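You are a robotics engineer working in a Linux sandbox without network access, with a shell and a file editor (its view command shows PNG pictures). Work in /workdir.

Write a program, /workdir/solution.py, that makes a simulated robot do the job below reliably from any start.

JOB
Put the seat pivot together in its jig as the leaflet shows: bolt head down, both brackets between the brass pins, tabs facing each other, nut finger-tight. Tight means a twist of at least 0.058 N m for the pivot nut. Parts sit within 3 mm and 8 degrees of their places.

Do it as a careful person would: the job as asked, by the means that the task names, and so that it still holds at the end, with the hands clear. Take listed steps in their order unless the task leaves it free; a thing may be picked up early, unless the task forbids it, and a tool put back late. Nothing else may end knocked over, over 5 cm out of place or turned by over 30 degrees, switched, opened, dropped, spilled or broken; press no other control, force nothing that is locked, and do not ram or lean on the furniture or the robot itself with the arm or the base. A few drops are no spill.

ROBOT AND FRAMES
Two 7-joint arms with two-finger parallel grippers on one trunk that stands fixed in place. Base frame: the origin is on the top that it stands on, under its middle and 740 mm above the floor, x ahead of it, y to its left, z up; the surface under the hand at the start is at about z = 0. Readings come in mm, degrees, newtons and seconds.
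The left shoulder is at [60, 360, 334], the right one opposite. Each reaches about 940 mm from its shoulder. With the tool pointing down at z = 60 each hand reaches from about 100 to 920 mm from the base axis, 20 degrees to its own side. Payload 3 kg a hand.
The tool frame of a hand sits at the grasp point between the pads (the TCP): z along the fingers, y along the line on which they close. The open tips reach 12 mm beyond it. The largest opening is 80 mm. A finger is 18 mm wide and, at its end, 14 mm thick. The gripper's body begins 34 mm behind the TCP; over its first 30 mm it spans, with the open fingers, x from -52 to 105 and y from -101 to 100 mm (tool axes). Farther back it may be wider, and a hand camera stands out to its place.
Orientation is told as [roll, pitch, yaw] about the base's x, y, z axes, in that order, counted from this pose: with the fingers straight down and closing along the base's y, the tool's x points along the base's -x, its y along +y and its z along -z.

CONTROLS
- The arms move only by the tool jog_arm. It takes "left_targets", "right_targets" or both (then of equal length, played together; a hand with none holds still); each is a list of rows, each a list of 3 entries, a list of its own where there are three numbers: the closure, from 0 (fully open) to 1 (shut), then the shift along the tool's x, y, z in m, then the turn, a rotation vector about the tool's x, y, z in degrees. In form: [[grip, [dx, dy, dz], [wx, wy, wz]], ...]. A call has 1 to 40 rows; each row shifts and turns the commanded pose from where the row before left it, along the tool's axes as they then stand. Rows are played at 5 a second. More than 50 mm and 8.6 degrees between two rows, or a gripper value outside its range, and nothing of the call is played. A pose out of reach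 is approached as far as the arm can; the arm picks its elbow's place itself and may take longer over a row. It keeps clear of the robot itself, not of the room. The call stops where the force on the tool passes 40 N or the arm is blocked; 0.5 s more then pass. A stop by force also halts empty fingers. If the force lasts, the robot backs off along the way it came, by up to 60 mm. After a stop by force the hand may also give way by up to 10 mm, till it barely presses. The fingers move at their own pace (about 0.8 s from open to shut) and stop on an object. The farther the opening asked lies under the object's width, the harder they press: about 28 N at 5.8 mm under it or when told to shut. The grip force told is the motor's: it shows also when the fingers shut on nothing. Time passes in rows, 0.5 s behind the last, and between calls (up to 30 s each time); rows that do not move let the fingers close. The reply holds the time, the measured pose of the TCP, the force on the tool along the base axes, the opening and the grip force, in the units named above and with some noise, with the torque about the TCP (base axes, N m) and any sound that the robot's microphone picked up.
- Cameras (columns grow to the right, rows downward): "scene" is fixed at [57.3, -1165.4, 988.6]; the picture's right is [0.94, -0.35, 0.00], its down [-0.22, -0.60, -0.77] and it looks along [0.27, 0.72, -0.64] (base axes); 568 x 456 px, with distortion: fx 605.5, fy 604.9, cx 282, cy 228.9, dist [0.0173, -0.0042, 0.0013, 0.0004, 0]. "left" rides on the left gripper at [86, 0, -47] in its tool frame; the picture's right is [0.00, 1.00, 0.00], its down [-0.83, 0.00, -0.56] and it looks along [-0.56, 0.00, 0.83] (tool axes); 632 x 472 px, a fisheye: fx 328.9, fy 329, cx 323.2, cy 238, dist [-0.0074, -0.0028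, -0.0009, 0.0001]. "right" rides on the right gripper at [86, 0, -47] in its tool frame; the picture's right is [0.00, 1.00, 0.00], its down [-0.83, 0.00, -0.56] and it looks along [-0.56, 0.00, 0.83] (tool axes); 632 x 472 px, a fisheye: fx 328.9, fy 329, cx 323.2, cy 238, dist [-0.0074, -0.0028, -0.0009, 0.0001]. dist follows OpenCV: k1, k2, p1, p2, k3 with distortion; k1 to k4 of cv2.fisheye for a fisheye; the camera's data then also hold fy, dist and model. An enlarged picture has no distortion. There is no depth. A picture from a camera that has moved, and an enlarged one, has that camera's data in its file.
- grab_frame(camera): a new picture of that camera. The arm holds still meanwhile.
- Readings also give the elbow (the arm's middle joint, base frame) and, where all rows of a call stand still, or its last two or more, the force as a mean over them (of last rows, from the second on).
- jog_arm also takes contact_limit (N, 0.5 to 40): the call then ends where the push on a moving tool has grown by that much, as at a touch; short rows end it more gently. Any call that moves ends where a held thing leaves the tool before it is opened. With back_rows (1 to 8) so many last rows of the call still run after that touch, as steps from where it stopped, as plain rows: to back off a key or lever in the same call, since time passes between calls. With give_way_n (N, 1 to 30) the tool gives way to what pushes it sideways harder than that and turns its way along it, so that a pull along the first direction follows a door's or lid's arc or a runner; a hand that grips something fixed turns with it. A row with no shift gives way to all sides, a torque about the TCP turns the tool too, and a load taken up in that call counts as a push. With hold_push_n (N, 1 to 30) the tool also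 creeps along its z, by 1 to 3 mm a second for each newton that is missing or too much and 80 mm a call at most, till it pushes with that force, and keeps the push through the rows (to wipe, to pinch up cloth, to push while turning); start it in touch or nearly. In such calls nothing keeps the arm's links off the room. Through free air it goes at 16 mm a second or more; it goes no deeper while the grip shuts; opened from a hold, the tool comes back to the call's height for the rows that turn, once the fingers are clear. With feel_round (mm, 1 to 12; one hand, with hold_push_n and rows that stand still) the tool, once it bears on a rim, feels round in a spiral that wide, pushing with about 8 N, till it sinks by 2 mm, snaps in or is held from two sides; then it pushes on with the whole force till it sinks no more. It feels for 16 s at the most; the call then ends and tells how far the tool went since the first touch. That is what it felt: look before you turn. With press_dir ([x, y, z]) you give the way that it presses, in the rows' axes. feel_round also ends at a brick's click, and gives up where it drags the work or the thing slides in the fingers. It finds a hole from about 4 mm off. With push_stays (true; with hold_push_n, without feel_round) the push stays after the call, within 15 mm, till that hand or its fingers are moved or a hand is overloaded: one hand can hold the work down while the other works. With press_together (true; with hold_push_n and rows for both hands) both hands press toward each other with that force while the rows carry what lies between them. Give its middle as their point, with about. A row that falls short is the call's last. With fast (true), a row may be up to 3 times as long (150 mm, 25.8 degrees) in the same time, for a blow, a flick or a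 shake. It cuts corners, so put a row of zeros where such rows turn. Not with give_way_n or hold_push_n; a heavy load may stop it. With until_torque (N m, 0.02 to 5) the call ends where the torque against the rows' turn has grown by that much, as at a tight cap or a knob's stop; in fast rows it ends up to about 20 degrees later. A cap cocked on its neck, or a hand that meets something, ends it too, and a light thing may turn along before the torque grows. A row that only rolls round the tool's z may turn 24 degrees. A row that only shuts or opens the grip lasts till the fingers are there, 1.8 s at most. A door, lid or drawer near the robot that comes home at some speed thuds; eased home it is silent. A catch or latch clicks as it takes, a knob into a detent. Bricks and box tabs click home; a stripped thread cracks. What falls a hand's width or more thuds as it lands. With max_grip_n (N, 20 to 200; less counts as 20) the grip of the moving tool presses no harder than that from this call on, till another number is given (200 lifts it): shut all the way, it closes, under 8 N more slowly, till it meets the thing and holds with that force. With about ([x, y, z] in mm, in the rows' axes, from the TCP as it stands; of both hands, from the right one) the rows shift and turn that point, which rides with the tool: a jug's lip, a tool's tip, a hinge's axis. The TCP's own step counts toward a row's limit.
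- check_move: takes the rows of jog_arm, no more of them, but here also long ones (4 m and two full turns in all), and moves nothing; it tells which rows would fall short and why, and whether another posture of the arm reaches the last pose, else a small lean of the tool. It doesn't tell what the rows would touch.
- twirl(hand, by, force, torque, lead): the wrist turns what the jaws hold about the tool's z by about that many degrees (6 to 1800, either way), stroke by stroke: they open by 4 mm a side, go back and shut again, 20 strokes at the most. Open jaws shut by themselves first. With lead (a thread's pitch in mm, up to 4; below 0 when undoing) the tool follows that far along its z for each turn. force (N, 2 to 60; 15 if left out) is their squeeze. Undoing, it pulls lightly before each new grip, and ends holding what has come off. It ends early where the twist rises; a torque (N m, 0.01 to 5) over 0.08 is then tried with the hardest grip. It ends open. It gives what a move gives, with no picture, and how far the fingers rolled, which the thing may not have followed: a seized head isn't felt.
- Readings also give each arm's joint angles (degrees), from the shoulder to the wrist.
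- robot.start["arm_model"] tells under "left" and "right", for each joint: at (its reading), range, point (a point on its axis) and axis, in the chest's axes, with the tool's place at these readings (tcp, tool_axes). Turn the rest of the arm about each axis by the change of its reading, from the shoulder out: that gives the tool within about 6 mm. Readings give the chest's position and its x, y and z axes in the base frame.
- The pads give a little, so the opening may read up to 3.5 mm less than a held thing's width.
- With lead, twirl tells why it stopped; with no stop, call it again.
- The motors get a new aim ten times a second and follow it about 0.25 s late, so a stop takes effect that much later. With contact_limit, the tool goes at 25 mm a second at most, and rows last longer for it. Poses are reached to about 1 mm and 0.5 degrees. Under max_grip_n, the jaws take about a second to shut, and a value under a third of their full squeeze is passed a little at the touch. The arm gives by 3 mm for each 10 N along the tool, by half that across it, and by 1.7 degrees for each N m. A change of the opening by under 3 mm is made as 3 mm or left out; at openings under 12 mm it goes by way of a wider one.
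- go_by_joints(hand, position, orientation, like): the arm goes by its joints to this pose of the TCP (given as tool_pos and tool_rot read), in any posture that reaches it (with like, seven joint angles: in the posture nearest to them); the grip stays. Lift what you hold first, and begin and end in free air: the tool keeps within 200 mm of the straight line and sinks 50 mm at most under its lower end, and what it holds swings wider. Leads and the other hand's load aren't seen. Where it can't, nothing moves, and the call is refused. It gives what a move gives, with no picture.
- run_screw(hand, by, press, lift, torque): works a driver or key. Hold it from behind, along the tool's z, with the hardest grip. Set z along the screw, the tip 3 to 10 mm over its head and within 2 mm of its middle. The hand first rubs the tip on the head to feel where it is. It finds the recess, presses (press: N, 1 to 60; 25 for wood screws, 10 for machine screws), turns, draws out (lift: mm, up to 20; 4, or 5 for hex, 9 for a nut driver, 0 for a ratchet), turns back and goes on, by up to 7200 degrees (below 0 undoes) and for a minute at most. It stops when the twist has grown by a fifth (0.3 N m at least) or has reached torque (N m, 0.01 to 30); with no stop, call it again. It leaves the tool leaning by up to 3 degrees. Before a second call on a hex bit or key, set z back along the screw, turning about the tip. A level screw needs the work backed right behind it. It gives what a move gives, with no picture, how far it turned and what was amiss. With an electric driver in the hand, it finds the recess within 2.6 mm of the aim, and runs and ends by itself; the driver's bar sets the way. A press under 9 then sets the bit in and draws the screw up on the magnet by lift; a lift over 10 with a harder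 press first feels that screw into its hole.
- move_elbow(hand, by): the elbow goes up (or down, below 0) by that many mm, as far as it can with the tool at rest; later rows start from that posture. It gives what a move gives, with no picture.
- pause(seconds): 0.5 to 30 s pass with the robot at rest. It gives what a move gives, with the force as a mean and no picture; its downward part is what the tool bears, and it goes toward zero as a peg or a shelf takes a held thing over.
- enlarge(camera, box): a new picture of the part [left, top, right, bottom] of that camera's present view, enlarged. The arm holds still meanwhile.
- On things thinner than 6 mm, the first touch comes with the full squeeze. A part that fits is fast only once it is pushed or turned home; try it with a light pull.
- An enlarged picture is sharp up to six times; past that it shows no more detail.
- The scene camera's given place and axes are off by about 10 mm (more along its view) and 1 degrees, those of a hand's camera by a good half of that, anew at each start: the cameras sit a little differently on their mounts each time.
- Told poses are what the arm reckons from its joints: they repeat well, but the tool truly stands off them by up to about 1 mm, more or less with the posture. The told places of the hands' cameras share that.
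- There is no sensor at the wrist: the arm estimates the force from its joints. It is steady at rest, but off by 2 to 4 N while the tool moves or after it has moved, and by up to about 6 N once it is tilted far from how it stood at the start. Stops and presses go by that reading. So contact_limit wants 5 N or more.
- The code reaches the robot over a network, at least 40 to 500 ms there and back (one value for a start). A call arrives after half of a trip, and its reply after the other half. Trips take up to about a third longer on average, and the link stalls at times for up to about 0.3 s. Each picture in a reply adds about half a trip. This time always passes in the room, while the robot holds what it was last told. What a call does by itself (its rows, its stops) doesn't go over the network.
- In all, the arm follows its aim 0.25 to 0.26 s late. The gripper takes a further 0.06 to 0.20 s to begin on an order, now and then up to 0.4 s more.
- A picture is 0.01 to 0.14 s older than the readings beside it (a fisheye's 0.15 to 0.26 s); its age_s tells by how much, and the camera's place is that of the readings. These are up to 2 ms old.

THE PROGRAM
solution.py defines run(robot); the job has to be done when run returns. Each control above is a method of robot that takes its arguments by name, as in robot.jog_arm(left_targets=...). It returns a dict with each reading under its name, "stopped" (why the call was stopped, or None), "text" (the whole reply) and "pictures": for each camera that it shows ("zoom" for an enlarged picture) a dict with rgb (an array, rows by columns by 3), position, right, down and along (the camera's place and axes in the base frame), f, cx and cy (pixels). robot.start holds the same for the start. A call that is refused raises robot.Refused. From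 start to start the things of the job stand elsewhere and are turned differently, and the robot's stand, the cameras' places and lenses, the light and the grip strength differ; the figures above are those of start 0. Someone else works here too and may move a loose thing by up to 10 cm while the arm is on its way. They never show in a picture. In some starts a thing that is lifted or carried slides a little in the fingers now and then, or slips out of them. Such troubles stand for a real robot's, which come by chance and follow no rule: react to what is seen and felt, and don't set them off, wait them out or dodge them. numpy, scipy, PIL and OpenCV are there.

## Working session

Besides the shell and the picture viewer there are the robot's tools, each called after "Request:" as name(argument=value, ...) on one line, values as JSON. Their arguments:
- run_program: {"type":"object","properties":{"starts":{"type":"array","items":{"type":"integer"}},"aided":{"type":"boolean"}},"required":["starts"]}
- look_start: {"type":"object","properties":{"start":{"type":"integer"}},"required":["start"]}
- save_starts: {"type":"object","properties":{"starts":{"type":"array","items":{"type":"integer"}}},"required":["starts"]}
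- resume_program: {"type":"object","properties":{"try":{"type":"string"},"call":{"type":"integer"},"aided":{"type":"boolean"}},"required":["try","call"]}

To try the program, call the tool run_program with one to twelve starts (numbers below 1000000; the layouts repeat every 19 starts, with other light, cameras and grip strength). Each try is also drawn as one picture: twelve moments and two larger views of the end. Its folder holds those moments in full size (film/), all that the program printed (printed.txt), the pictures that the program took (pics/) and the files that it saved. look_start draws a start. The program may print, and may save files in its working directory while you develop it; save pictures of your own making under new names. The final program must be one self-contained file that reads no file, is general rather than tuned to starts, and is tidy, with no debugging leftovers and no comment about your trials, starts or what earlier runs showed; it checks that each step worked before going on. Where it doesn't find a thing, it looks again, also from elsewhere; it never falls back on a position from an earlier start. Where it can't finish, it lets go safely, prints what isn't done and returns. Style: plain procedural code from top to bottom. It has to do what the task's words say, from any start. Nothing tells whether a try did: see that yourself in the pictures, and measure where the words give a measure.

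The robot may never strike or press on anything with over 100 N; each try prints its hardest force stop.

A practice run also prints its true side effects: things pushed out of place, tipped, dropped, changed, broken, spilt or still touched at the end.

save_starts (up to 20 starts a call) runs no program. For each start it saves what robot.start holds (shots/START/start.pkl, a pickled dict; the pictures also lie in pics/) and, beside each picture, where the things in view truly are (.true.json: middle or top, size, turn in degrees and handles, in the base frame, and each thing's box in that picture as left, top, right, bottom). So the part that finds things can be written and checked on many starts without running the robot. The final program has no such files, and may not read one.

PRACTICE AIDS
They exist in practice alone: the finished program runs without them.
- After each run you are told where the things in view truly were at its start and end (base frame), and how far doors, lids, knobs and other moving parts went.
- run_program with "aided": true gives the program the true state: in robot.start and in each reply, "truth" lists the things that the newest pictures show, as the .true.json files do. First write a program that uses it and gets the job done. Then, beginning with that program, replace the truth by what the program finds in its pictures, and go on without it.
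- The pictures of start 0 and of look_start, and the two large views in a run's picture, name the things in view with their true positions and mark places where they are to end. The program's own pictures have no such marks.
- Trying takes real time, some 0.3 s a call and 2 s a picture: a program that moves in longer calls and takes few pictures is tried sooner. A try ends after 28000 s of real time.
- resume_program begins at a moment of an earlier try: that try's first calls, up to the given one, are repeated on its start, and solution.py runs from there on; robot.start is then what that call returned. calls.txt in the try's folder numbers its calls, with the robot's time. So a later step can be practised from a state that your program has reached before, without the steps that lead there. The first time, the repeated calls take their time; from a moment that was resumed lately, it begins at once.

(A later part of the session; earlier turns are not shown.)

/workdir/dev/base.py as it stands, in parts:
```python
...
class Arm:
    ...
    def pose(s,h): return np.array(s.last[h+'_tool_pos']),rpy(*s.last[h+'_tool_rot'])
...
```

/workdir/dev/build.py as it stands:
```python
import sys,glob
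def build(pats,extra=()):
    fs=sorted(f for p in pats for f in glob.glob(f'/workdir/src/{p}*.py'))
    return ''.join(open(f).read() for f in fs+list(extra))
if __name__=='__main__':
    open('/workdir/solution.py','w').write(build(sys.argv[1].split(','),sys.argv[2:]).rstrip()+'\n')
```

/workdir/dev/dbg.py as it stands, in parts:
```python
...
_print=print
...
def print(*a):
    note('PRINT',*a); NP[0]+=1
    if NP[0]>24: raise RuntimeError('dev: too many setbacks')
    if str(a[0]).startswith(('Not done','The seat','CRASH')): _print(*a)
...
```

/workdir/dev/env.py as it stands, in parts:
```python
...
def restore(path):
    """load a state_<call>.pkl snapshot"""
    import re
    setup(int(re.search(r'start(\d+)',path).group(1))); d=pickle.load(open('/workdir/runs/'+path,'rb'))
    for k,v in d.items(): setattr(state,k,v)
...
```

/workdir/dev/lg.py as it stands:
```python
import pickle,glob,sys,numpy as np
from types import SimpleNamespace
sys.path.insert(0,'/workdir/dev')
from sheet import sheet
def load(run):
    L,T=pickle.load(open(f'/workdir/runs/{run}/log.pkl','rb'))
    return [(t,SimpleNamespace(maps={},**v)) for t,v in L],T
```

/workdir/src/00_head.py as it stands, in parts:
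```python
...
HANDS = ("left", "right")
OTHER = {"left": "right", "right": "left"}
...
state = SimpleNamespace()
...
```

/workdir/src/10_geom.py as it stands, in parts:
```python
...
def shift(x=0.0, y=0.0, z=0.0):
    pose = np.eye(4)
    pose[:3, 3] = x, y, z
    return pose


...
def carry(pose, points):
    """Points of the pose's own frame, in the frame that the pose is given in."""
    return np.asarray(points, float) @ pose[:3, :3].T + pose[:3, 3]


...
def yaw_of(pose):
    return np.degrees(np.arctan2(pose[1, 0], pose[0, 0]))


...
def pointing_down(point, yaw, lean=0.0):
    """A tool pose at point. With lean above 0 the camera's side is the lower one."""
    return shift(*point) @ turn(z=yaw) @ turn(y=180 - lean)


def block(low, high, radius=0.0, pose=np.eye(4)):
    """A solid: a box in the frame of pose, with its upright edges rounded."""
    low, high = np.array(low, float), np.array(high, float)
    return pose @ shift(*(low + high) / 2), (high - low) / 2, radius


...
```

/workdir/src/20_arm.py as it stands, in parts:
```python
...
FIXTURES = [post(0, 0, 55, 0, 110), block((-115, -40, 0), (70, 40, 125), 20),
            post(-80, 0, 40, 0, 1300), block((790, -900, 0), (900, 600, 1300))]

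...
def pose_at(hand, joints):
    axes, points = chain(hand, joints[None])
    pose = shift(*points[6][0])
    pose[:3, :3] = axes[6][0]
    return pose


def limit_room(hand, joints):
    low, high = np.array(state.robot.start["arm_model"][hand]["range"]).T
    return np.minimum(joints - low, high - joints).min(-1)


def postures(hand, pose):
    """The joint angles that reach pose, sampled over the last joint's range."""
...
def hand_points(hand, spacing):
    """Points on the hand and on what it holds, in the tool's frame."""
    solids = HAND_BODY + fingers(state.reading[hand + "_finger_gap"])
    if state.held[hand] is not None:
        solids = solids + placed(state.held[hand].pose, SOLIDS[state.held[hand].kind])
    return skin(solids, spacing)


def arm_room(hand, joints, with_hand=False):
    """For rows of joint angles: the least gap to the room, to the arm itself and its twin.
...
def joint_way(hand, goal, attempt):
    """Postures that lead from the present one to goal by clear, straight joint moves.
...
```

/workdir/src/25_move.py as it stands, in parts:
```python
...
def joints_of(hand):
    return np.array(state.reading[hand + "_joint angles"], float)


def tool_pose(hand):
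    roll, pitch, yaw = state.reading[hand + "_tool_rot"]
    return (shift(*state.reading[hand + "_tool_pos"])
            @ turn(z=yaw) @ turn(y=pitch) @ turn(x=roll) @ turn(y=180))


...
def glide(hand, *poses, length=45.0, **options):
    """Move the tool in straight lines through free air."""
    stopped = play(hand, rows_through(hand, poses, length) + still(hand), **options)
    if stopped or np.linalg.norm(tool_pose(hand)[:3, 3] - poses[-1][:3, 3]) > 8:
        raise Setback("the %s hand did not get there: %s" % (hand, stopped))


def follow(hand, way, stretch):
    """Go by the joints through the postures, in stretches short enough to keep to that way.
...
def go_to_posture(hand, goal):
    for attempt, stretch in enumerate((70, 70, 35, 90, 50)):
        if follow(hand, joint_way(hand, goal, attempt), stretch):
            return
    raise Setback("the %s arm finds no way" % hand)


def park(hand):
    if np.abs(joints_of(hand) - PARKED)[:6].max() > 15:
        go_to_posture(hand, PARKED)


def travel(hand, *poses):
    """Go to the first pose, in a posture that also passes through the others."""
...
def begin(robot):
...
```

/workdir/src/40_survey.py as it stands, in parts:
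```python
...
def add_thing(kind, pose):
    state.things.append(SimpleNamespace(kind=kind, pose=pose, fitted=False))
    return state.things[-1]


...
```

```bash
cd /workdir && cat src/40_survey* && sed -n 1,400p src/15_shapes.py | grep -v '^$' | head -170
```

```text
# ---------------------------------------------------------------- the work place

STATIONS = [("left", 230), ("left", -20), ("right", -250), ("right", -540)]
ON_TABLE = (10, 10, 0, 0, 0, 5)
SOLIDS["unknown"] = [block((380, -500, 0), (790, 200, 270))]


def add_thing(kind, pose):
    state.things.append(SimpleNamespace(kind=kind, pose=pose, fitted=False))
    return state.things[-1]


def forget(thing):
    state.things = [other for other in state.things if other is not thing]


def the(kind):
    return next(thing for thing in state.things if thing.kind == kind)


def solids_of(*kinds):
    return [solid for thing in state.things if thing.kind in kinds
            for solid in placed(thing.pose, SOLIDS[thing.kind])]


def go_to_station(hand, x, y):
    travel(hand, pointing_down((x, y, 440), 0, -28) @ shift(*-CAMERA_PLACE))
    play(hand, still(hand))


def find_fixture(views, kind, ahead, yaws, level, cell):
    """The best fit of a large thing on the table, searched round a point ahead of each view."""
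    found = []
    for view in views:
        middle = shift(*camera_of(view)[:2, 3] + (ahead, 0))
        poses = [middle @ turn(z=yaw) for yaw in yaws]
        for score, pose in search([view], kind, poses, 220, cell, 3, middle @ shift(z=level),
                                  screens=solids_of("leaflet", "jig", "board")):
            support, pose = refine([view], kind, pose, ON_TABLE, 5)
            found.append((support + score, pose))
    return max(found, key=lambda pair: pair[0])


def note_fixtures(wide, closer):
    """Find the leaflet, the jig and the two boards in pictures from above."""
    state.things = []
    pose = find_fixture(wide[1:3], "leaflet", 270, range(-120, -60, 2), 0, 4)[1]
    fits = [refine(wide[1:], "leaflet", pose @ shift(x), ON_TABLE, 8, rounds=7, wobble=3)
            for x in range(-180, 181, 20)]
    add_thing("leaflet", max(fits, key=lambda fit: fit[0])[1])
    add_thing("jig", find_fixture(wide, "jig", 0, range(0, 360, 3), 14, 3)[1])
    for kind in ("board", "rest"):
        pose = find_fixture(wide, kind, 0, range(0, 360, 3), 7, 4)[1]
        fits = [refine(closer, kind, pose @ turn(z=yaw), ON_TABLE, 4, wobble=1) for yaw in (0, 180)]
        note(kind, [round(fit[0], 3) for fit in fits])
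        add_thing(kind, max(fits, key=lambda fit: fit[0])[1])
    add_thing("bolt", the("board").pose @ shift(*CUP, 8 + BOLT_LENGTH))


def survey():
    """Take wide and closer pictures of the table from above."""
    for hand in HANDS:
        glide(hand, shift(z=max(0, 430 - tool_pose(hand)[2, 3])) @ tool_pose(hand))
    add_thing("unknown", np.eye(4))
    wide, closer = [], []
    for hand, y in STATIONS:
        go_to_station(hand, 330, y)
        wide.append(enlarge(hand, [105, 21, 535, 451]))
        closer += [close_up(hand, np.array([x, y, 0.0]), 170) for x in (210, 480)]
    return wide, closer


def calibrate(hand):
    """Find how the camera truly sits on the hand, from views of the jig from all round."""
    jig = the("jig")
    marks = np.array([(x, y, PLATE_TOP) for x in (-24, 82) for y in (-24, 66)])
    middle = carry(jig.pose, (25, 15, 25))
    views, sightings = [], []
    for yaw, distance, slant in ((-90, 230, 30), (-30, 330, 12), (30, 210, 35), (90, 230, 30),
                                 (145, 300, 15)):
        try:
            go_to_look([hand], middle, distance, slant, [yaw, yaw - 25, yaw + 25], [jig])
        except Setback as setback:
            print("Leaving out a view of the jig:", setback)
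            continue
        view = close_up(hand, middle, 105)
        poses = [jig.pose @ turn(z=yaw) for yaw in range(-4, 5)]
        pose = search([view], "jig", poses, 30, 1.0, plane=shift(*middle[:2], PLATE_TOP))[0][1]
        support, pose = refine([view], "jig", pose, (8, 8, 8, 1, 1, 2), 3, rounds=16)
        if support > 0.4:
            views.append(view)
            sightings.append(inverse(camera_of(view)) @ pose)
    if len(views) < 3:
        raise Setback("the jig could not be made out with the %s camera" % hand)

    def misses(x):
        pose = jig.pose @ shift(*x[6:8]) @ turn(z=x[8])
        gaps = [carry(view.told @ nudged(np.eye(4), x) @ sighting, marks) - carry(pose, marks)
                for view, sighting in zip(views, sightings)]
        return np.r_[np.ravel(gaps), x[:3] / 6, x[3:6] / 0.7]

    x = least_squares(misses, np.zeros(9), loss="soft_l1").x
    state.mount[hand] = nudged(np.eye(4), x)
    jig.pose = refine(views, "jig", jig.pose @ shift(*x[6:8]) @ turn(z=x[8]), ON_TABLE, 1.0,
                      mount_play=0.5)[1]


# ---------------------------------------------------------------- shapes of the things
#
# Each kind of thing has SOLIDS, to keep clear of, and EDGES, to be found in pictures.
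# A row of edges holds a point, the tangent there, the normals of the two faces that
# meet there, and 1 if it shows only as the outline of a round face.
UP = np.array([0.0, 0.0, 1.0])
def edge_rows(points, tangents, first, second, smooth=0.0):
    parts = np.broadcast_arrays(points, unit(np.asarray(tangents, float)), first, second)
    return np.c_[np.hstack(parts), np.full(len(points), smooth)]
def moved_edges(pose, edges):
    turned = (edges[:, 3:12].reshape(-1, 3) @ pose[:3, :3].T).reshape(-1, 9)
    return np.c_[carry(pose, edges[:, :3]), turned, edges[:, 12]]
def arc(middle, radius, start, end, count):
    angles = np.radians(np.linspace(start, end, count))
    return np.asarray(middle) + radius * np.c_[np.cos(angles), np.sin(angles)]
def rim(corners, height, spacing, face=UP):
    """Edges along a level line of corners that has the material on its left."""
    corners = np.c_[np.asarray(corners, float), np.full(len(corners), height)]
    along = np.r_[0, np.cumsum(np.linalg.norm(np.diff(corners, axis=0), axis=1))]
    count = max(2, round(along[-1] / spacing))
    marks = (np.arange(count) + 0.5) * along[-1] / count
    points = np.stack([np.interp(marks, along, column) for column in corners.T], 1)
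    tangents = unit(np.diff(corners, axis=0))[np.searchsorted(along, marks) - 1]
    return edge_rows(points, tangents, np.cross(tangents, UP), face)
def slab(corners, bottom, top, spacing):
    return np.vstack([rim(corners, top, spacing), rim(corners, bottom, spacing, -UP)])
def rectangle(x0, y0, x1, y1):
    return [(x0, y0), (x1, y0), (x1, y1), (x0, y1), (x0, y0)]
def lathe(profile, spacing, x=0.0, y=0.0):
    """Edges of a round thing. The (radius, height) profile has the material on its left."""
    profile = np.array(profile, float)
    runs = np.diff(profile, axis=0)
    normals = unit(np.c_[runs[:, 1], -runs[:, 0]])
    def swept(pair, degrees):
        return np.c_[pair[0] * np.cos(np.radians(degrees)), pair[0] * np.sin(np.radians(degrees)),
                     np.full(len(degrees), pair[1])]
    rows = []
    for i in range(1, len(runs)):
        round_ = np.linspace(0, 360, max(10, round(6.28 * profile[i, 0] / spacing)), False)
        rows.append(edge_rows(swept(profile[i], round_), swept((1, 0), round_ + 90),
                              swept(normals[i - 1], round_), swept(normals[i], round_)))
    round_ = np.arange(0, 360, 6.0)
    for start, run, normal in zip(profile, runs, normals):
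        if run[1] > 3.5:
            count = int(np.clip(run[1] / spacing, 2, 20))
            for part in (np.arange(count) + 0.5) / count:
                rows.append(edge_rows(swept(start + part * run, round_), swept(run, round_),
                                      swept(normal, round_ - 3), swept(normal, round_ + 3), 1))
    return moved_edges(shift(x, y), np.vstack(rows))
def ring(radius, height, bevel, mouth):
    """Edges of a ring with a countersunk bore, about its middle."""
    half, sink = height / 2, mouth - 4.3
    upper = [(radius, half - bevel), (radius - bevel, half), (mouth, half),
             (4.3, half - sink)]
    lower = [(r, -z) for r, z in upper[::-1]]
    return lathe([(4.3, 0)] + lower + upper + [(4.3, 0)], 1.3)
def hexagon(radius):
    return arc((0, 0), radius, 0, 360, 7)
def hex_corners(radius, bottom, top):
    """The upright edges of a hexagon."""
    heights = np.linspace(bottom, top, 5)[1:-1]
    return np.vstack([edge_rows(np.c_[np.tile(arc((0, 0), radius, a, a, 1), (3, 1)), heights], UP,
                                turn(z=a - 30)[:3, 0], turn(z=a + 30)[:3, 0])
                      for a in range(0, 360, 60)])
# The brackets: a strip that runs from the pivot hole along x, bends round to the left and
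# ends in a tab. The origin is in the middle of the hole.
STRIP, THICK, LEG, BEND, SWEEP, SECOND_LEG = 10.5, 3.9, 42.0, 24.1, 130.0, 37.3
TAB_SLOPE, TAB_LENGTH = 60.0, 22.2
BEND_END = LEG + np.radians(SWEEP) * BEND
def on_strip(length):
    """The pose on a bracket's middle line this far from the hole, with x along the line."""
    angle = np.clip(np.degrees((length - LEG) / BEND), 0, SWEEP)
    return shift(min(length, LEG), BEND) @ turn(z=angle) @ shift(max(0, length - BEND_END), -BEND)
def tab_frame(tab_way):
    """The pose at the root of a tab that points up (1) or down (-1), with x along the tab."""
    return on_strip(BEND_END + SECOND_LEG) @ turn(y=-tab_way * TAB_SLOPE)
def bracket(tab_way):
    """Edges and solids of a bracket."""
    line = [on_strip(s) for s in np.r_[np.linspace(LEG, BEND_END, 40), BEND_END + SECOND_LEG]]
    outline = np.vstack([[carry(pose, (0, STRIP, 0))[:2] for pose in line[::-1]],
                         arc((0, 0), STRIP, 90, 270, 20),
                         [carry(pose, (0, -STRIP, 0))[:2] for pose in line]])
    tab_outline = np.vstack([[(2, -STRIP)], arc((TAB_LENGTH, 0), STRIP, -90, 90, 20), [(2, STRIP)]])
    tab, half = tab_frame(tab_way), THICK / 2
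    edges = np.vstack([
        slab(outline, -half, half, 2.5), slab(arc((0, 0), 4.22, 360, 0, 40), -half, half, 1.2),
        moved_edges(tab, slab(tab_outline, -half, half, 2.5)),
        moved_edges(tab, slab(arc((TAB_LENGTH, 0), 4.25, 360, 0, 40), -half, half, 2.5))])
    solids = [block((-STRIP, -STRIP, -half), (LEG + STRIP, STRIP, half), STRIP),
              block((0, -STRIP, -half), (SECOND_LEG, STRIP, half), 0, on_strip(BEND_END)),
              block((0, -STRIP, -half), (TAB_LENGTH, STRIP, half), 0, tab)]
    solids += placed(tab, [post(TAB_LENGTH, 0, STRIP, -half, half)])
    solids += [block((-STRIP, -STRIP, -half), (STRIP, STRIP, half), STRIP, on_strip(s))
               for s in np.linspace(LEG, BEND_END, 7)[1:]]
    return edges, solids
# The jig's origin is on the table under the pocket, with x towards the pins.
PLATE_TOP, POCKET_FLOOR, PIN_TOP, BOLT_LENGTH = 15.8, 10.4, 112.0, 100.3
PINS = [(36.0, -15.3), (36.0, 15.3)]
SHEET = shift(y=-96.6, z=5.6) @ turn(x=60)
RIBS = [(-75.0, -26.0), (-20.0, -26.0)]
CUP = (-75.0, 20.0)
PEGS = [(x + along, y, top) for x, y in ((43.7, -27.5), (92.2, -11.7), (70.0, 33.4))
        for along, top in ((0, 42), (-130, 20))]
EDGES, SOLIDS = {}, {}
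EDGES["lower bracket"], SOLIDS["lower bracket"] = bracket(1)
EDGES["upper bracket"], SOLIDS["upper bracket"] = bracket(-1)
EDGES["strip"] = EDGES["lower bracket"][EDGES["lower bracket"][:, 11] > 0.99]
RADIUS = {"washer": 12.0, "spacer": 8.9, "tube": 11.0, "nut": 8.5}
HEIGHT = {"washer": 4.5, "spacer": 11.0, "tube": 48.0, "nut": 9.0,
          "lower bracket": 4.4, "upper bracket": 4.2}
for name, bevel, mouth in (("washer", 0.4, 5.0), ("spacer", 0.5, 5.1), ("tube", 0.4, 5.3)):
    EDGES[name] = ring(RADIUS[name], HEIGHT[name], bevel, mouth)
    SOLIDS[name] = [post(0, 0, RADIUS[name], -HEIGHT[name] / 2, HEIGHT[name] / 2)]
EDGES["nut"] = np.vstack([
    lathe([(4.1, 0), (4.1, -3.9), (4.65, -4.5), (8.5, -4.5), (8.5, -3.4), (6.5, -2.2)], 1.3),
    lathe([(7.5, 3.8), (6.3, 4.5), (4.65, 4.5), (4.1, 3.9), (4.1, 0)], 1.3),
    rim(hexagon(7.5), 4.2, 1.3), rim(hexagon(7.5), -2.3, 1.3, -UP), hex_corners(7.5, -2.5, 3.9)])
SOLIDS["nut"] = [post(0, 0, 8.5, -4.5, -3), post(0, 0, 7, -3, 4.5)]
# The bolt's origin is in the middle of its tip, and its head lies towards -z.
EDGES["bolt"] = np.vstack([
    lathe([(4, -95), (4, -24), (4, -1.1), (3.15, 0), (0, 0)], 1.2),
    slab(hexagon(7.5), 0.3 - BOLT_LENGTH, -95, 1.3), hex_corners(7.5, -BOLT_LENGTH, -95)])
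EDGES["bolt"] = EDGES["bolt"][np.abs(EDGES["bolt"][:, 2] + 24) > 0.01]
SOLIDS["bolt"] = [post(0, 0, 4, -95, 0), post(0, 0, 7, -BOLT_LENGTH, -95)]
EDGES["jig"] = np.vstack(
    [rim(rectangle(-24, -24, 82, 66), PLATE_TOP, 4), rim(hexagon(7.7)[::-1], PLATE_TOP, 1.5),
     rim(rectangle(-59.7, -49.7, 109.7, 79.7), 9.8, 10)]
    + [rim(arc((x, y), 5.3, 0, 360, 30), 12, 3) for x in (-49, 99) for y in (-39, 69)]
    + [lathe([(3.9, 30), (3.9, 102)], 6, x, y) for x, y in PINS])
SOLIDS["jig"] = ([block((-60, -50, 0), (110, 80, 10)), block((-24, -24, 10), (82, 66, PLATE_TOP))]
                 + [post(x, y, 5.3, 10, 13) for x in (-49, 99) for y in (-39, 69)]
                 + [post(x, y, 4, PLATE_TOP, PIN_TOP) for x, y in PINS])
EDGES["board"] = np.vstack(
    [slab(rectangle(-110, -55, 110, 55), 0, 8, 6), rim(arc(CUP, 16, 0, 360, 40), 30, 3),
     rim(arc(CUP, 8.25, 360, 0, 40), 30, 3)]
    + [rim(rectangle(x - 5, y - 18, x + 5, y + 18), 16, 5) for x, y in RIBS])
SOLIDS["board"] = ([block((-110, -55, 0), (110, 55, 8)), post(*CUP, 16, 8, 30)]
                   + [block((x - 5, y - 18, 8), (x + 5, y + 18, 16)) for x, y in RIBS])
EDGES["rest"] = np.vstack([slab(rectangle(-122.5, -47.5, 122.5, 47.5), 0, 8, 6),
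                           moved_edges(shift(-103, -27.5, 22), EDGES["strip"][::3])]
                          + [lathe([(6, 12), (6, top), (0, top)], 3, x, y) for x, y, top in PEGS[::2]])
SOLIDS["rest"] = ([block((-122.5, -47.5, 0), (122.5, 47.5, 8))]
                  + [post(x, y, 6, 8, top) for x, y, top in PEGS])
EDGES["leaflet"] = moved_edges(SHEET, rim([(-210, 200), (-210, 0), (210, 0), (210, 200)], 0, 6))
SOLIDS["leaflet"] = [block((-211, 0, -60), (211, 298, 0), pose=SHEET),
                     block((-211, -97, 0), (211, 0, 6)),
                     block((-211, -50, 0), (211, 100, 86)), block((-211, 0, 0), (211, 100, 173))]
```

```bash
cd /workdir && ls runs/021_start1 | head -30; awk 'NR>=100 && NR<=116' runs/021_start1/calls.txt | cut -c1-260; grep -n "" runs/021_start1/notes.txt | sed -n '14,36p' | cut -c1-250
```

```text
calls.txt
film
film.png
n
notes.txt
pics
printed.txt
solution.py
state_1036.pkl
state_105.pkl
state_1293.pkl
state_1523.pkl
state_382.pkl
state_597.pkl
state_68.pkl
state_808.pkl
state_87.pkl
100 156.2 s enlarge
101 157.3 s jog_arm
102 158.8 s jog_arm
103 160.2 s jog_arm
104 160.2 s enlarge
105 160.4 s enlarge
106 162.2 s go_by_joints
107 164.4 s go_by_joints
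108 166.5 s go_by_joints
109 167.4 s go_by_joints
110 168.6 s go_by_joints
111 169.6 s go_by_joints
112 172.0 s go_by_joints
113 174.3 s go_by_joints
114 175.9 s go_by_joints
115 177.6 s go_by_joints
116 180.1 s go_by_joints
14:c92 148s [4] jig 0.83 [ 270.05 -130.57   -0.08] -89.97
15:c93 148s [5] pocket 0.68 [ 270.18 -130.57   -0.08]
16:c97 154s  at entry [-0.08 -0.4   1.35] [-0.16  0.18  0.35]
17:c98 156s  went to [-0.28  0.1  -4.75] [-0.1, 0.8, 2.2]
18:c100 156s [6] held bolt 0.50 [0.02 0.11 0.09] [-0.27 -0.01  0.46] 7.90
19:c100 156s  depth 4.66
20:c101 157s  seated False 0.00 [-0.18 -0.1   0.65] [-0.4, 1.4, 4.3]
21:c104 160s [7] jig 0.80 [ 270.05 -130.56    0.24] -89.98
22:c105 160s [8] on bolt bolt 0.67 0.36 [-0.11 -0.33] 0.00
23:c105 160s  ===== fit lower bracket cpu 51 real 232
24:c108 166s  refused go_by_joints was refused: it found no way there; nothing moved [38.4 12.7  5.3 97.   3.5 80.8 16.8] [69.35 55.47  7.66 58.94  7.69 86.63 33.  ] [ 210.42 -325.54  145.44]
25:c110 169s  refused go_by_joints was refused: it found no way there; nothing moved [ 45.2   1.9  12.2 106.    2.5  79.9  25.4] [69.35 55.47  7.66 58.94  7.69 86.63 33.  ] [ 210.42 -325.54  145.44]
26:c114 176s  refused go_by_joints was refused: it found no way there; nothing moved [48.7 27.1  6.3 84.2  4.5 82.8 22.5] [69.35 55.47  7.66 58.94  7.69 86.63 33.  ] [ 210.42 -325.54  145.44]
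27:c116 180s  refused go_by_joints was refused: it found no way there; nothing moved [  9.9 -30.1   0.  135.1   0.   74.8  -0.2] [69.35 55.47  7.66 58.94  7.69 86.63 33.  ] [ 210.42 -325.54  145.44]
28:c120 186s  refused go_by_joints was refused: it found no way there; nothing moved [ 44.7  31.7  30.7  86.9 -18.9  84.6  15.3] [69.35 55.47  7.66 58.94  7.69 86.63 33.  ] [ 210.42 -325.54  145.44]
29:c120 186s  PRINT Trying another view: the left arm finds no way
30:c123 191s  refused go_by_joints was refused: it found no way there; nothing moved [ 33.8   5.8   9.5 112.4  12.5  58.5  47.9] [67.64 41.06  8.66 90.3  26.27 41.61 95.  ] [ 210.42 -357.37  145.44]
31:c126 196s  refused go_by_joints was refused: it found no way there; nothing moved [ 33.    5.6  10.4 112.7  12.5  58.3  47.9] [67.64 41.06  8.66 90.3  26.27 41.61 95.  ] [ 210.42 -357.37  145.44]
32:c130 203s  refused go_by_joints was refused: it found no way there; nothing moved [ 46.1  17.4   8.2 105.3  16.4  52.8  64. ] [67.64 41.06  8.66 90.3  26.27 41.61 95.  ] [ 210.42 -357.37  145.44]
33:c132 207s  refused go_by_joints was refused: it found no way there; nothing moved [  9.9 -30.2   0.1 135.2   0.   74.7  -0.1] [67.64 41.06  8.66 90.3  26.27 41.61 95.  ] [ 210.42 -357.37  145.44]
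34:c136 213s  STOPPED go_by_joints stopped (left hand): the force on the tool passed its limit at 336 N (the readings are from after the stop); the commanded pose is now the measured one
35:c136 213s  PRINT Trying another view: the left arm was stopped: stopped (left hand): the force on the tool passed its limit at 336 N (the readings are from after the stop); the commanded pose is now the measured one
36:c136 213s  PRINT Could not look at a lower bracket: no place to look from
```

```bash
cd /workdir && cat > dev/t.py <<'E'
from env import *
restore('021_start1/state_105.pkl')
for t in state.things: print(t.kind, t.pose[:3,3], round(yaw_of(t.pose)))
state.reading['left_joint angles']=[9.9,-30.2,0.1,135.2,0,74.7,-0.1]
print(state.reading['right_joint angles'], pose_at('right',joints_of('right'))[:3,3])
goal=np.array([67.64,41.06,8.66,90.3,26.27,41.61,95.])
way=joint_way('left',goal,4)
s=joints_of('left')
for w in way:
    swing=np.abs(w-s); count=int(np.ceil(max(swing[:6].max(),0.6*swing[6])/50-0.01))
    for j in np.linspace(s,w,count+1)[1:]:
        p=pose_at('left',j); print(j,p[:3,3],p[:3,2],arm_room('left',j[None],True))
    s=w
E
cd dev && python3 t.py; cd ..; sed -n 131,137p runs/021_start1/calls.txt; cat runs/021_start1/printed.txt | head -5; ls runs/021_start1/film
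```

```text
leaflet [ 485.7 -266.9    0. ] -92
jig [ 270.  -130.6    0.2] -90
board [294.7 109.6   0. ] -116
rest [ 215.3 -399.8    0. ] -107
upper bracket [ 196.8 -610.8    9.7] 49
lower bracket [ 218.6 -294.3   21.1] -107
tube [ 143.6 -135.    23.7] 1
spacer [241.7 309.6   5.4] 0
spacer [ 342.7 -174.5   18.9] 0
washer [279.7 138.8  18.4] 0
nut [184.5 -80.5   4.5] 44
washer [303.7 188.3  18.4] 0
bolt [ 270.  -130.6  110.9] -90
[-63.2, -24.9, -1.5, 124.8, -0.6, 80.2, -19.4] [ 238.2 -742.5  463.4]
[  9.9 -30.3   0.1 132.4  -0.   77.6  -0.1] [447.7 291.7 442.4] [ 0. -0. -1.] [257.7]
[ 13.7 -21.6  -9.7 113.1   3.   66.7  54.5] [565.4 325.6 568.9] [ 0.4 -0.1 -0.9] [351.2]
[ 17.5 -12.8 -19.6  93.8   6.   55.7 109.2] [646.6 391.6 705.4] [ 0.7 -0.1 -0.7] [93.7]
[ 42.6  14.1  -5.4  92.   16.1  48.6 102.1] [613.  -98.2 446.6] [ 0.2 -0.4 -0.9] [87.6]
[67.6 41.1  8.7 90.3 26.3 41.6 95. ] [ 210.5 -357.3  145.4] [-0.3 -0.3 -0.9] [23.4]
131 204.8 s go_by_joints
132 207.1 s go_by_joints
133 208.1 s go_by_joints
134 210.1 s go_by_joints
135 212.2 s go_by_joints
136 213.2 s go_by_joints
137 215.8 s go_by_joints
Trying another view: the left arm finds no way
Trying another view: the left arm was stopped: stopped (left hand): the force on the tool passed its limit at 336 N (the readings are from after the stop); the commanded pose is now the measured one
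Could not look at a lower bracket: no place to look from
Trying another view: the left arm was stopped: stopped (left hand): the force on the tool passed its limit at 352 N (the readings are from after the stop); the commanded pose is now the measured one
Trying another view: the left arm was stopped: stopped (left hand): the force on the tool passed its limit at 183 N (the readings are from after the stop); the commanded pose is now the measured one
00_0s.png
01_57s.png
02_174s.png
03_267s.png
04_468s.png
05_719s.png
06_1161s.png
07_1450s.png
08_1807s.png
09_2254s.png
10_3077s.png
11_3436s.png
```

View /workdir/shots/1/pics/000_scene.png

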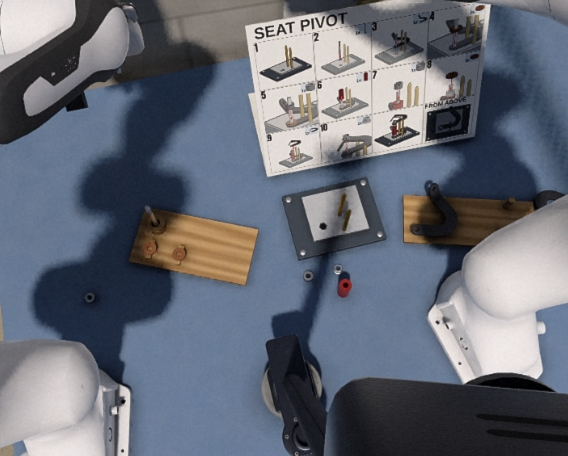

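```bash
cd /workdir && python3 - <<'E'
import cv2,numpy as np,json,glob
ims=[cv2.resize(cv2.imread(f),(568,456)) for f in ['runs/021_start1/film/03_267s.png','runs/021_start1/film/04_468s.png','shots/1/pics/000_left.png','shots/1/pics/000_right.png']]
cv2.imwrite('v/a.png',np.vstack([np.hstack(ims[:2]),np.hstack(ims[2:])]))
for i in range(19):
    T=json.load(open(f'shots/{i}/pics/000_scene.true.json'))
    T=T if isinstance(T,list) else T.get('things',T)
    c=json.load(open(f'shots/{i}/pics/000_scene.json'))
    print(i,[ (t['name'][:8],np.round(t.get('centre',t.get('middle',[0])))[:2].tolist()) for t in T if 'leaf' in t['name'] or 'wall' in t['name'] or 'table' in t['name']], np.round(c['position']))
E
```

```text
0 [('leaflet', [625.0, -211.0])] [   57. -1165.   989.]
1 [('leaflet', [487.0, -266.0])] [ -95.   35. 1082.]
2 [('leaflet', [586.0, -179.0])] [ -438. -1142.  1425.]
3 [('leaflet', [591.0, -241.0])] [108. 657. 640.]
4 [('leaflet', [658.0, -198.0])] [  65. -755.  948.]
5 [('leaflet', [621.0, -56.0])] [ -30.   37. 1134.]
6 [('leaflet', [604.0, -200.0])] [ -35.  -97. 1084.]
7 [('leaflet', [661.0, -92.0])] [  74. -826.  727.]
8 [('leaflet', [618.0, -166.0])] [ 57. 276. 970.]
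9 [('leaflet', [586.0, -138.0])] [-91. -22. 882.]
10 [('leaflet', [595.0, -234.0])] [ -6. 640. 781.]
11 [('leaflet', [626.0, -78.0])] [  18.   15. 1148.]
12 [('leaflet', [611.0, -97.0])] [ -58.   71. 1081.]
13 [('leaflet', [570.0, -182.0])] [ -29.   14. 1139.]
14 [('leaflet', [595.0, -174.0])] [  -43. -1032.   390.]
15 [('leaflet', [524.0, -85.0])] [-152.  312. 1018.]
16 [('leaflet', [610.0, -34.0])] [-145.   14. 1130.]
17 [('leaflet', [627.0, -206.0])] [-45. 267. 962.]
18 [('leaflet', [591.0, -249.0])] [ 132. -964.  406.]
```

View /workdir/v/a.png

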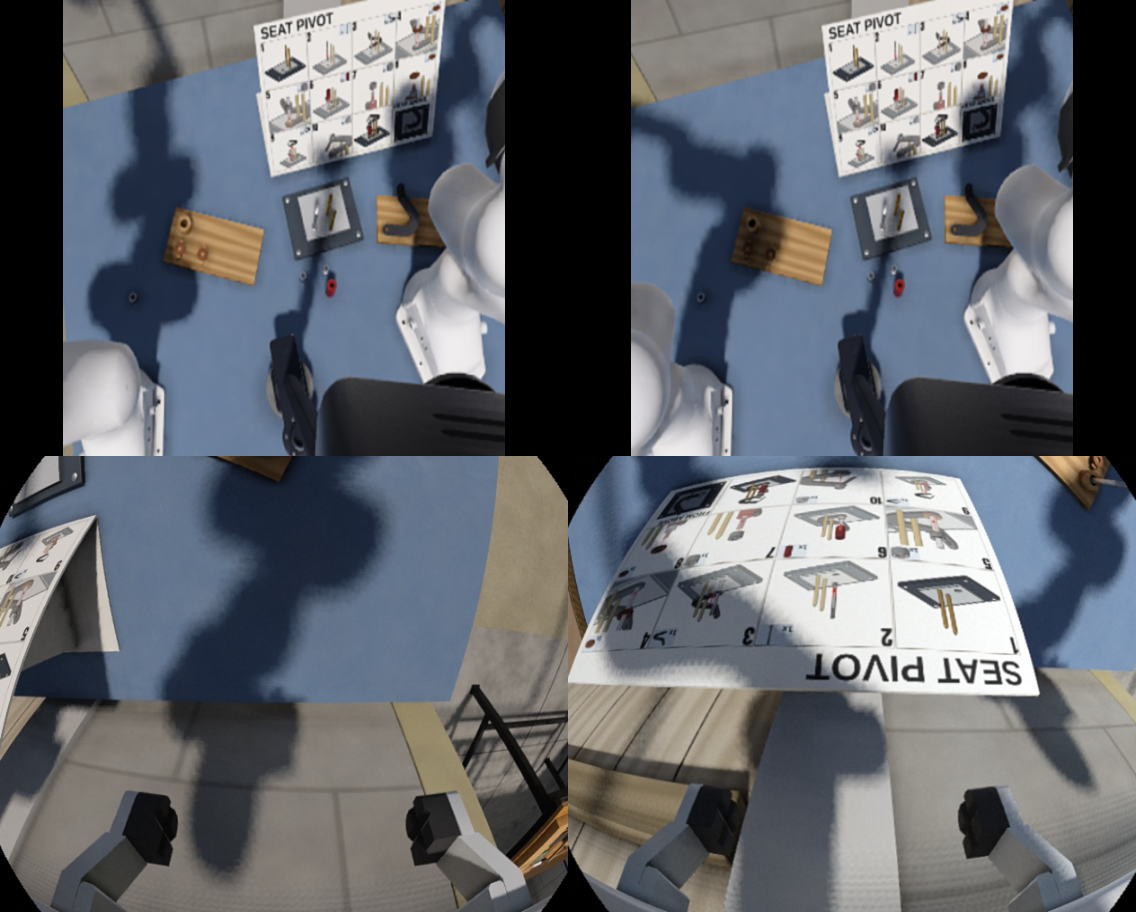

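```bash
cd /workdir && python3 - <<'E'
import cv2,numpy as np,json,pickle
ims=[]
for i in range(19):
    s=pickle.load(open(f'shots/{i}/start.pkl','rb'))
    print(i,s['left_tool_pos'],s['right_tool_pos'])
    im=cv2.resize(s['pictures']['right']['rgb'][...,::-1],(316,236),interpolation=cv2.INTER_AREA)
    cv2.putText(im,str(i),(5,20),0,0.7,(0,0,255),2); ims.append(im)
ims.append(0*im)
cv2.imwrite('v/a.png',np.vstack([np.hstack(ims[i:i+5]) for i in range(0,20,5)]))
E
```

```text
0 [513.7, 420.7, 323.5] [561.7, -59.9, 343.7]
1 [486.4, 198.5, 315.3] [519.7, -197.2, 375.3]
2 [621.9, 277.5, 357.8] [668.5, -187.0, 342.2]
3 [443.5, 321.7, 337.0] [584.1, -200.7, 339.8]
4 [524.6, 272.1, 392.6] [510.9, -112.0, 392.5]
5 [581.7, 310.4, 292.8] [594.4, -218.2, 380.7]
6 [652.6, 215.2, 298.3] [532.4, -302.8, 293.7]
7 [516.2, 370.9, 355.2] [621.3, -16.3, 388.5]
8 [511.2, 221.7, 373.0] [598.0, -300.3, 380.3]
9 [420.8, 481.5, 359.3] [484.4, 28.0, 346.1]
10 [415.1, 375.1, 384.1] [634.5, -34.8, 307.0]
11 [480.5, 305.2, 294.9] [480.6, -66.1, 381.0]
12 [618.0, 322.2, 340.6] [519.7, -183.1, 365.3]
13 [513.5, 430.8, 319.6] [650.3, -129.3, 349.9]
14 [525.0, 307.5, 391.5] [606.8, -231.6, 385.5]
15 [411.9, 388.0, 365.0] [553.5, 0.6, 379.5]
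16 [505.5, 450.1, 351.3] [482.4, -48.5, 386.3]
17 [489.5, 311.8, 381.5] [649.6, -194.6, 306.4]
18 [462.3, 315.6, 291.7] [584.5, -78.0, 327.0]
```

View /workdir/v/a.png

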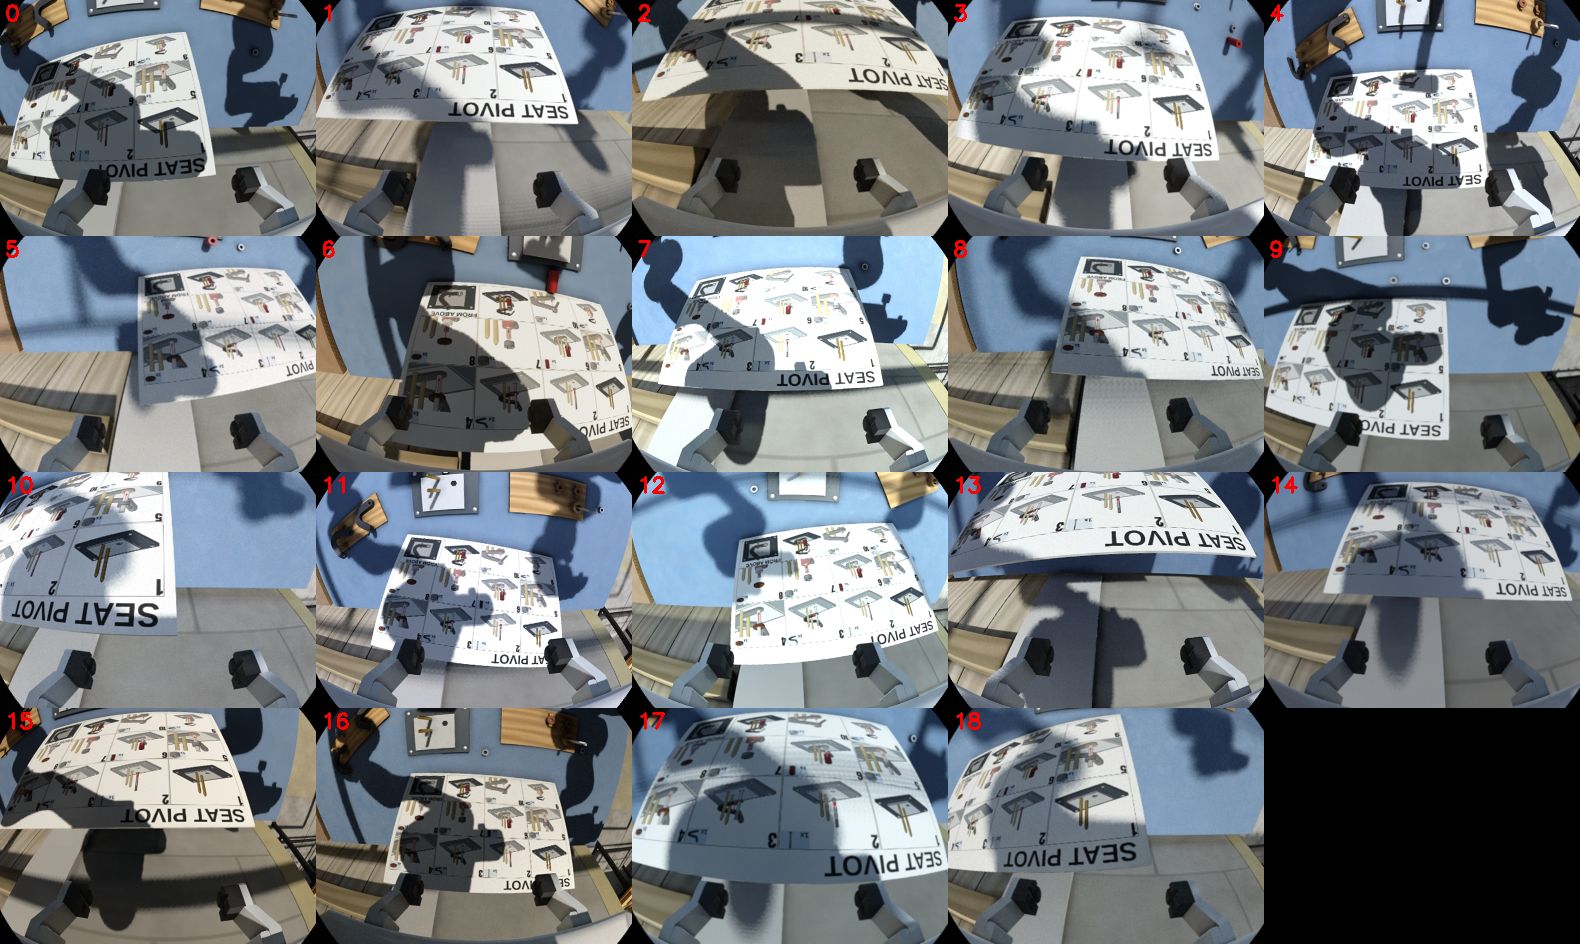

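```bash
cd /workdir && python3 dev/build.py 0,1,2,3,4,5,6 dev/dbg.py && echo 021_start1/state_105.pkl > resume.txt && cat > exp.py <<'E'
_print({k:v for k,v in robot.start.items() if k.startswith('left') or k=='stopped'})
for c in ('left','scene'):
    cv2.imwrite('x_%s.png'%c, robot.grab_frame(camera=c)['pictures'][c]['rgb'][...,::-1])
state.things=[t for t in state.things]
go_to_posture('right', np.array([-10.,-40,0,90,0,10,0]))
cv2.imwrite('x_right.png', robot.grab_frame(camera='right')['pictures']['right']['rgb'][...,::-1])
_print(tool_pose('right'))
E
```

```text
(no output)
```

Request:
resume_program(try="021_start1", call=136)

```text
start 1: the program ran to its end; ended at 216 s after 0 calls; force stops 1, the hardest at 352 N; side effects: none; picture: runs/022_start1/film.png
truly, at the start (base frame, mm): pivot bolt middle [345.0, 169.0, 58.0], turned -116.0 degrees; lower hinge bracket middle [246.0, -337.0, 36.0], turned -107.0 degrees; leather pivot washer middle [303.0, 189.0, 18.0], turned -116.0 degrees; pivot spacer middle [241.0, 311.0, 6.0], turned 7.0 degrees; pivot tube middle [144.0, -134.0, 24.0], turned -67.0 degrees; pivot spacer middle [186.0, -79.0, 6.0], turned -89.0 degrees; leather pivot washer middle [280.0, 140.0, 18.0], turned -116.0 degrees; upper hinge bracket middle [189.0, -561.0, 4.0], turned 49.0 degrees; pivot nut middle [187.0, -136.0, 5.0], turned 7.0 degrees; leaflet middle [487.0, -266.0, 133.0], turned -92.0 degrees; hardware board middle [294.0, 110.0, 15.0], turned -116.0 degrees
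truly, at the end (base frame, mm): pivot bolt middle [270.0, -130.0, 61.0], turned 151.0 degrees; lower hinge bracket middle [246.0, -337.0, 36.0], turned -107.0 degrees; leather pivot washer middle [303.0, 189.0, 18.0], turned -116.0 degrees; pivot spacer middle [241.0, 311.0, 6.0], turned 7.0 degrees; pivot tube middle [144.0, -134.0, 24.0], turned -67.0 degrees; pivot spacer middle [186.0, -79.0, 6.0], turned -89.0 degrees; leather pivot washer middle [280.0, 140.0, 18.0], turned -116.0 degrees; upper hinge bracket middle [189.0, -561.0, 4.0], turned 49.0 degrees; pivot nut middle [187.0, -136.0, 5.0], turned 7.0 degrees
CRASH
```

```bash
cd /workdir && tail -5 runs/022_start1/notes.txt | cut -c1-300; cat runs/022_start1/printed.txt | cut -c1-900; ls runs/022_start1
```

```text
                                                 ~~~~^^^^^^^^^^^^^^^^^^^^^^^^^^^^^^^^^^^^^^^^^^
  File "<string>", line 1, in <module>
NameError: name 'robot' is not defined

c105 216s  END cpu 1 real 176
CRASH
calls.txt
film
film.png
notes.txt
printed.txt
solution.py
```

```bash
cd /workdir && sed -i '1i robot=state.robot' exp.py && sed -i 's/robot.start.items()/state.reading.items()/' exp.py
```

```text
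(no output)
```

Request:
resume_program(try="021_start1", call=136)

```text
start 1: the program ran to its end; ended at 218 s after 4 calls; force stops 1, the hardest at 352 N; side effects: none; picture: runs/023_start1/film.png
truly, at the start (base frame, mm): pivot bolt middle [345.0, 169.0, 58.0], turned -116.0 degrees; lower hinge bracket middle [246.0, -337.0, 36.0], turned -107.0 degrees; leather pivot washer middle [303.0, 189.0, 18.0], turned -116.0 degrees; pivot spacer middle [241.0, 311.0, 6.0], turned 7.0 degrees; pivot tube middle [144.0, -134.0, 24.0], turned -67.0 degrees; pivot spacer middle [186.0, -79.0, 6.0], turned -89.0 degrees; leather pivot washer middle [280.0, 140.0, 18.0], turned -116.0 degrees; upper hinge bracket middle [189.0, -561.0, 4.0], turned 49.0 degrees; pivot nut middle [187.0, -136.0, 5.0], turned 7.0 degrees; leaflet middle [487.0, -266.0, 133.0], turned -92.0 degrees; hardware board middle [294.0, 110.0, 15.0], turned -116.0 degrees
truly, at the end (base frame, mm): pivot bolt middle [270.0, -130.0, 61.0], turned 151.0 degrees; lower hinge bracket middle [246.0, -337.0, 36.0], turned -107.0 degrees; leather pivot washer middle [303.0, 189.0, 18.0], turned -116.0 degrees; pivot spacer middle [241.0, 311.0, 6.0], turned 7.0 degrees; pivot tube middle [144.0, -134.0, 24.0], turned -67.0 degrees; pivot spacer middle [186.0, -79.0, 6.0], turned -89.0 degrees; leather pivot washer middle [280.0, 140.0, 18.0], turned -116.0 degrees; upper hinge bracket middle [189.0, -561.0, 4.0], turned 49.0 degrees; pivot nut middle [187.0, -136.0, 5.0], turned 7.0 degrees
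{'stopped': 'stopped (left hand): the force on the tool passed its limit at 352 N (the readings are from after the stop); the commanded pose is now the measured one', 'left_tool_pos': [676.0, 258.7, 651.9], 'left_tool_rot': [-38.8, 22.8, 96.3], 'left_wrist_force': [-20.6, 6.1, -0.8], 'left_wrist_torque': [-0.37, -1.56, 1.06], 'left_finger_gap': 15.8, 'left_finger_force': 0.1, 'left_joint angles': [20.6, -8.7, -11.7, 98.5, 8.1, 46.9, 109.6], 'left_elbow': [95.9, 363.9, 658.9]}
[[   0.49    0.17    0.85  292.8 ]
 [  -0.08    0.98   -0.15 -401.  ]
 [  -0.87    0.      0.5  1118.6 ]
 [   0.      0.      0.      1.  ]]
```

```bash
cd /workdir && tail -3 runs/023_start1/notes.txt | cut -c1-300; cat runs/023_start1/printed.txt | cut -c1-900; python3 - <<'E'
import cv2,numpy as np,glob
ims=[cv2.resize(cv2.imread(f),(500,380)) for f in sorted(glob.glob('runs/023_start1/x_*.png'))]
cv2.imwrite('v/a.png',np.hstack(ims))
E
```

```text
c106 218s  END cpu 1 real 4
{'stopped': 'stopped (left hand): the force on the tool passed its limit at 352 N (the readings are from after the stop); the commanded pose is now the measured one', 'left_tool_pos': [676.0, 258.7, 651.9], 'left_tool_rot': [-38.8, 22.8, 96.3], 'left_wrist_force': [-20.6, 6.1, -0.8], 'left_wrist_torque': [-0.37, -1.56, 1.06], 'left_finger_gap': 15.8, 'left_finger_force': 0.1, 'left_joint angles': [20.6, -8.7, -11.7, 98.5, 8.1, 46.9, 109.6], 'left_elbow': [95.9, 363.9, 658.9]}
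[[   0.49    0.17    0.85  292.8 ]
 [  -0.08    0.98   -0.15 -401.  ]
 [  -0.87    0.      0.5  1118.6 ]
 [   0.      0.      0.      1.  ]]
```

View /workdir/v/a.png

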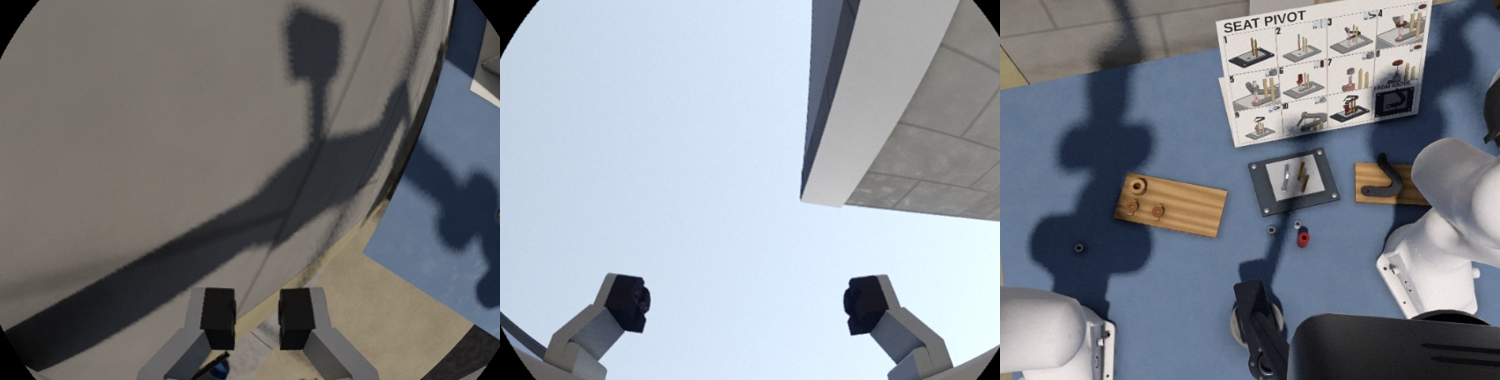

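```bash
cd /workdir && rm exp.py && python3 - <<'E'
import re
p='src/20_arm.py'; s=open(p).read()
s=s.replace("block((790, -900, 0), (900, 600, 1300))","block((660, -1200, 0), (1000, 1200, 1300))")
open(p,'w').write(s)
p='src/40_survey.py'; s=open(p).read()
s=s.replace("""        glide(hand, shift(z=max(0, 430 - tool_pose(hand)[2, 3])) @ tool_pose(hand))
""","""        raised = shift(z=max(0, 430 - tool_pose(hand)[2, 3])) @ tool_pose(hand)
        glide(hand, raised, shift(x=min(0, 480 - raised[0, 3])) @ raised)
""")
open(p,'w').write(s)
E
cat > dev/e_margin.py <<'E'
import pickle
def note(*a,**k): pass
def run(robot):
    begin(robot); rng=np.random.default_rng(int(robot.start['left_tool_pos'][0])); out=[]
    for hand in HANDS:
        raised = shift(z=max(0, 430 - tool_pose(hand)[2, 3])) @ tool_pose(hand)
        glide(hand, raised, shift(x=min(0, 480 - raised[0, 3])) @ raised)
    add_thing("unknown", np.eye(4))
    for hand in HANDS:
        park(OTHER[hand]); n=0
        stage=pointing_down((380,-280,400),0); travel(hand,stage); home=joints_of(hand)
        while n<45:
            pose=pointing_down((rng.uniform(130,290),rng.uniform(-520,-150),rng.uniform(150,260)),rng.uniform(-180,180),rng.choice([0,-25,-45,15]))
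            J=postures(hand,pose); J=J[limit_room(hand,J)>5]
            if not len(J): continue
            J=J[np.argsort(((J[:,[2,4]]/100)**2).sum(1)+np.abs(J-home).max(1)/200)[:10]]
            r=arm_room(hand,J,True); j=J[r.argmax()]
            if not 0<r.max()<75: continue
            try:
                way=joint_way(hand,j,0)
                if len(way)>1: continue
            except Setback: continue
            n+=1
            near=j+(home-j)*min(1,25/np.abs(home-j).max())
            ok=[follow(hand,[near],60),follow(hand,[j],60)]
            out.append((hand,j,joints_of(OTHER[hand]),r.max(),arm_room(hand,near[None],True)[0],ok,joints_of(hand)))
            follow(hand,[home],60)
            pickle.dump(out,open('out.pkl','wb'))
E
python3 dev/build.py 0,1,2,3,4,5,6 dev/e_margin.py; cat > dev/t.py <<'E'
from env import *
restore('021_start1/state_105.pkl')
p=pose_at('left',np.array([20.6, -8.7, -11.7, 98.5, 8.1, 46.9, 109.6])); print(carry(p,hand_points('left',5)).max(0))
E
cd dev; python3 t.py
```

```text
[730.9 349.6 821.7]
```

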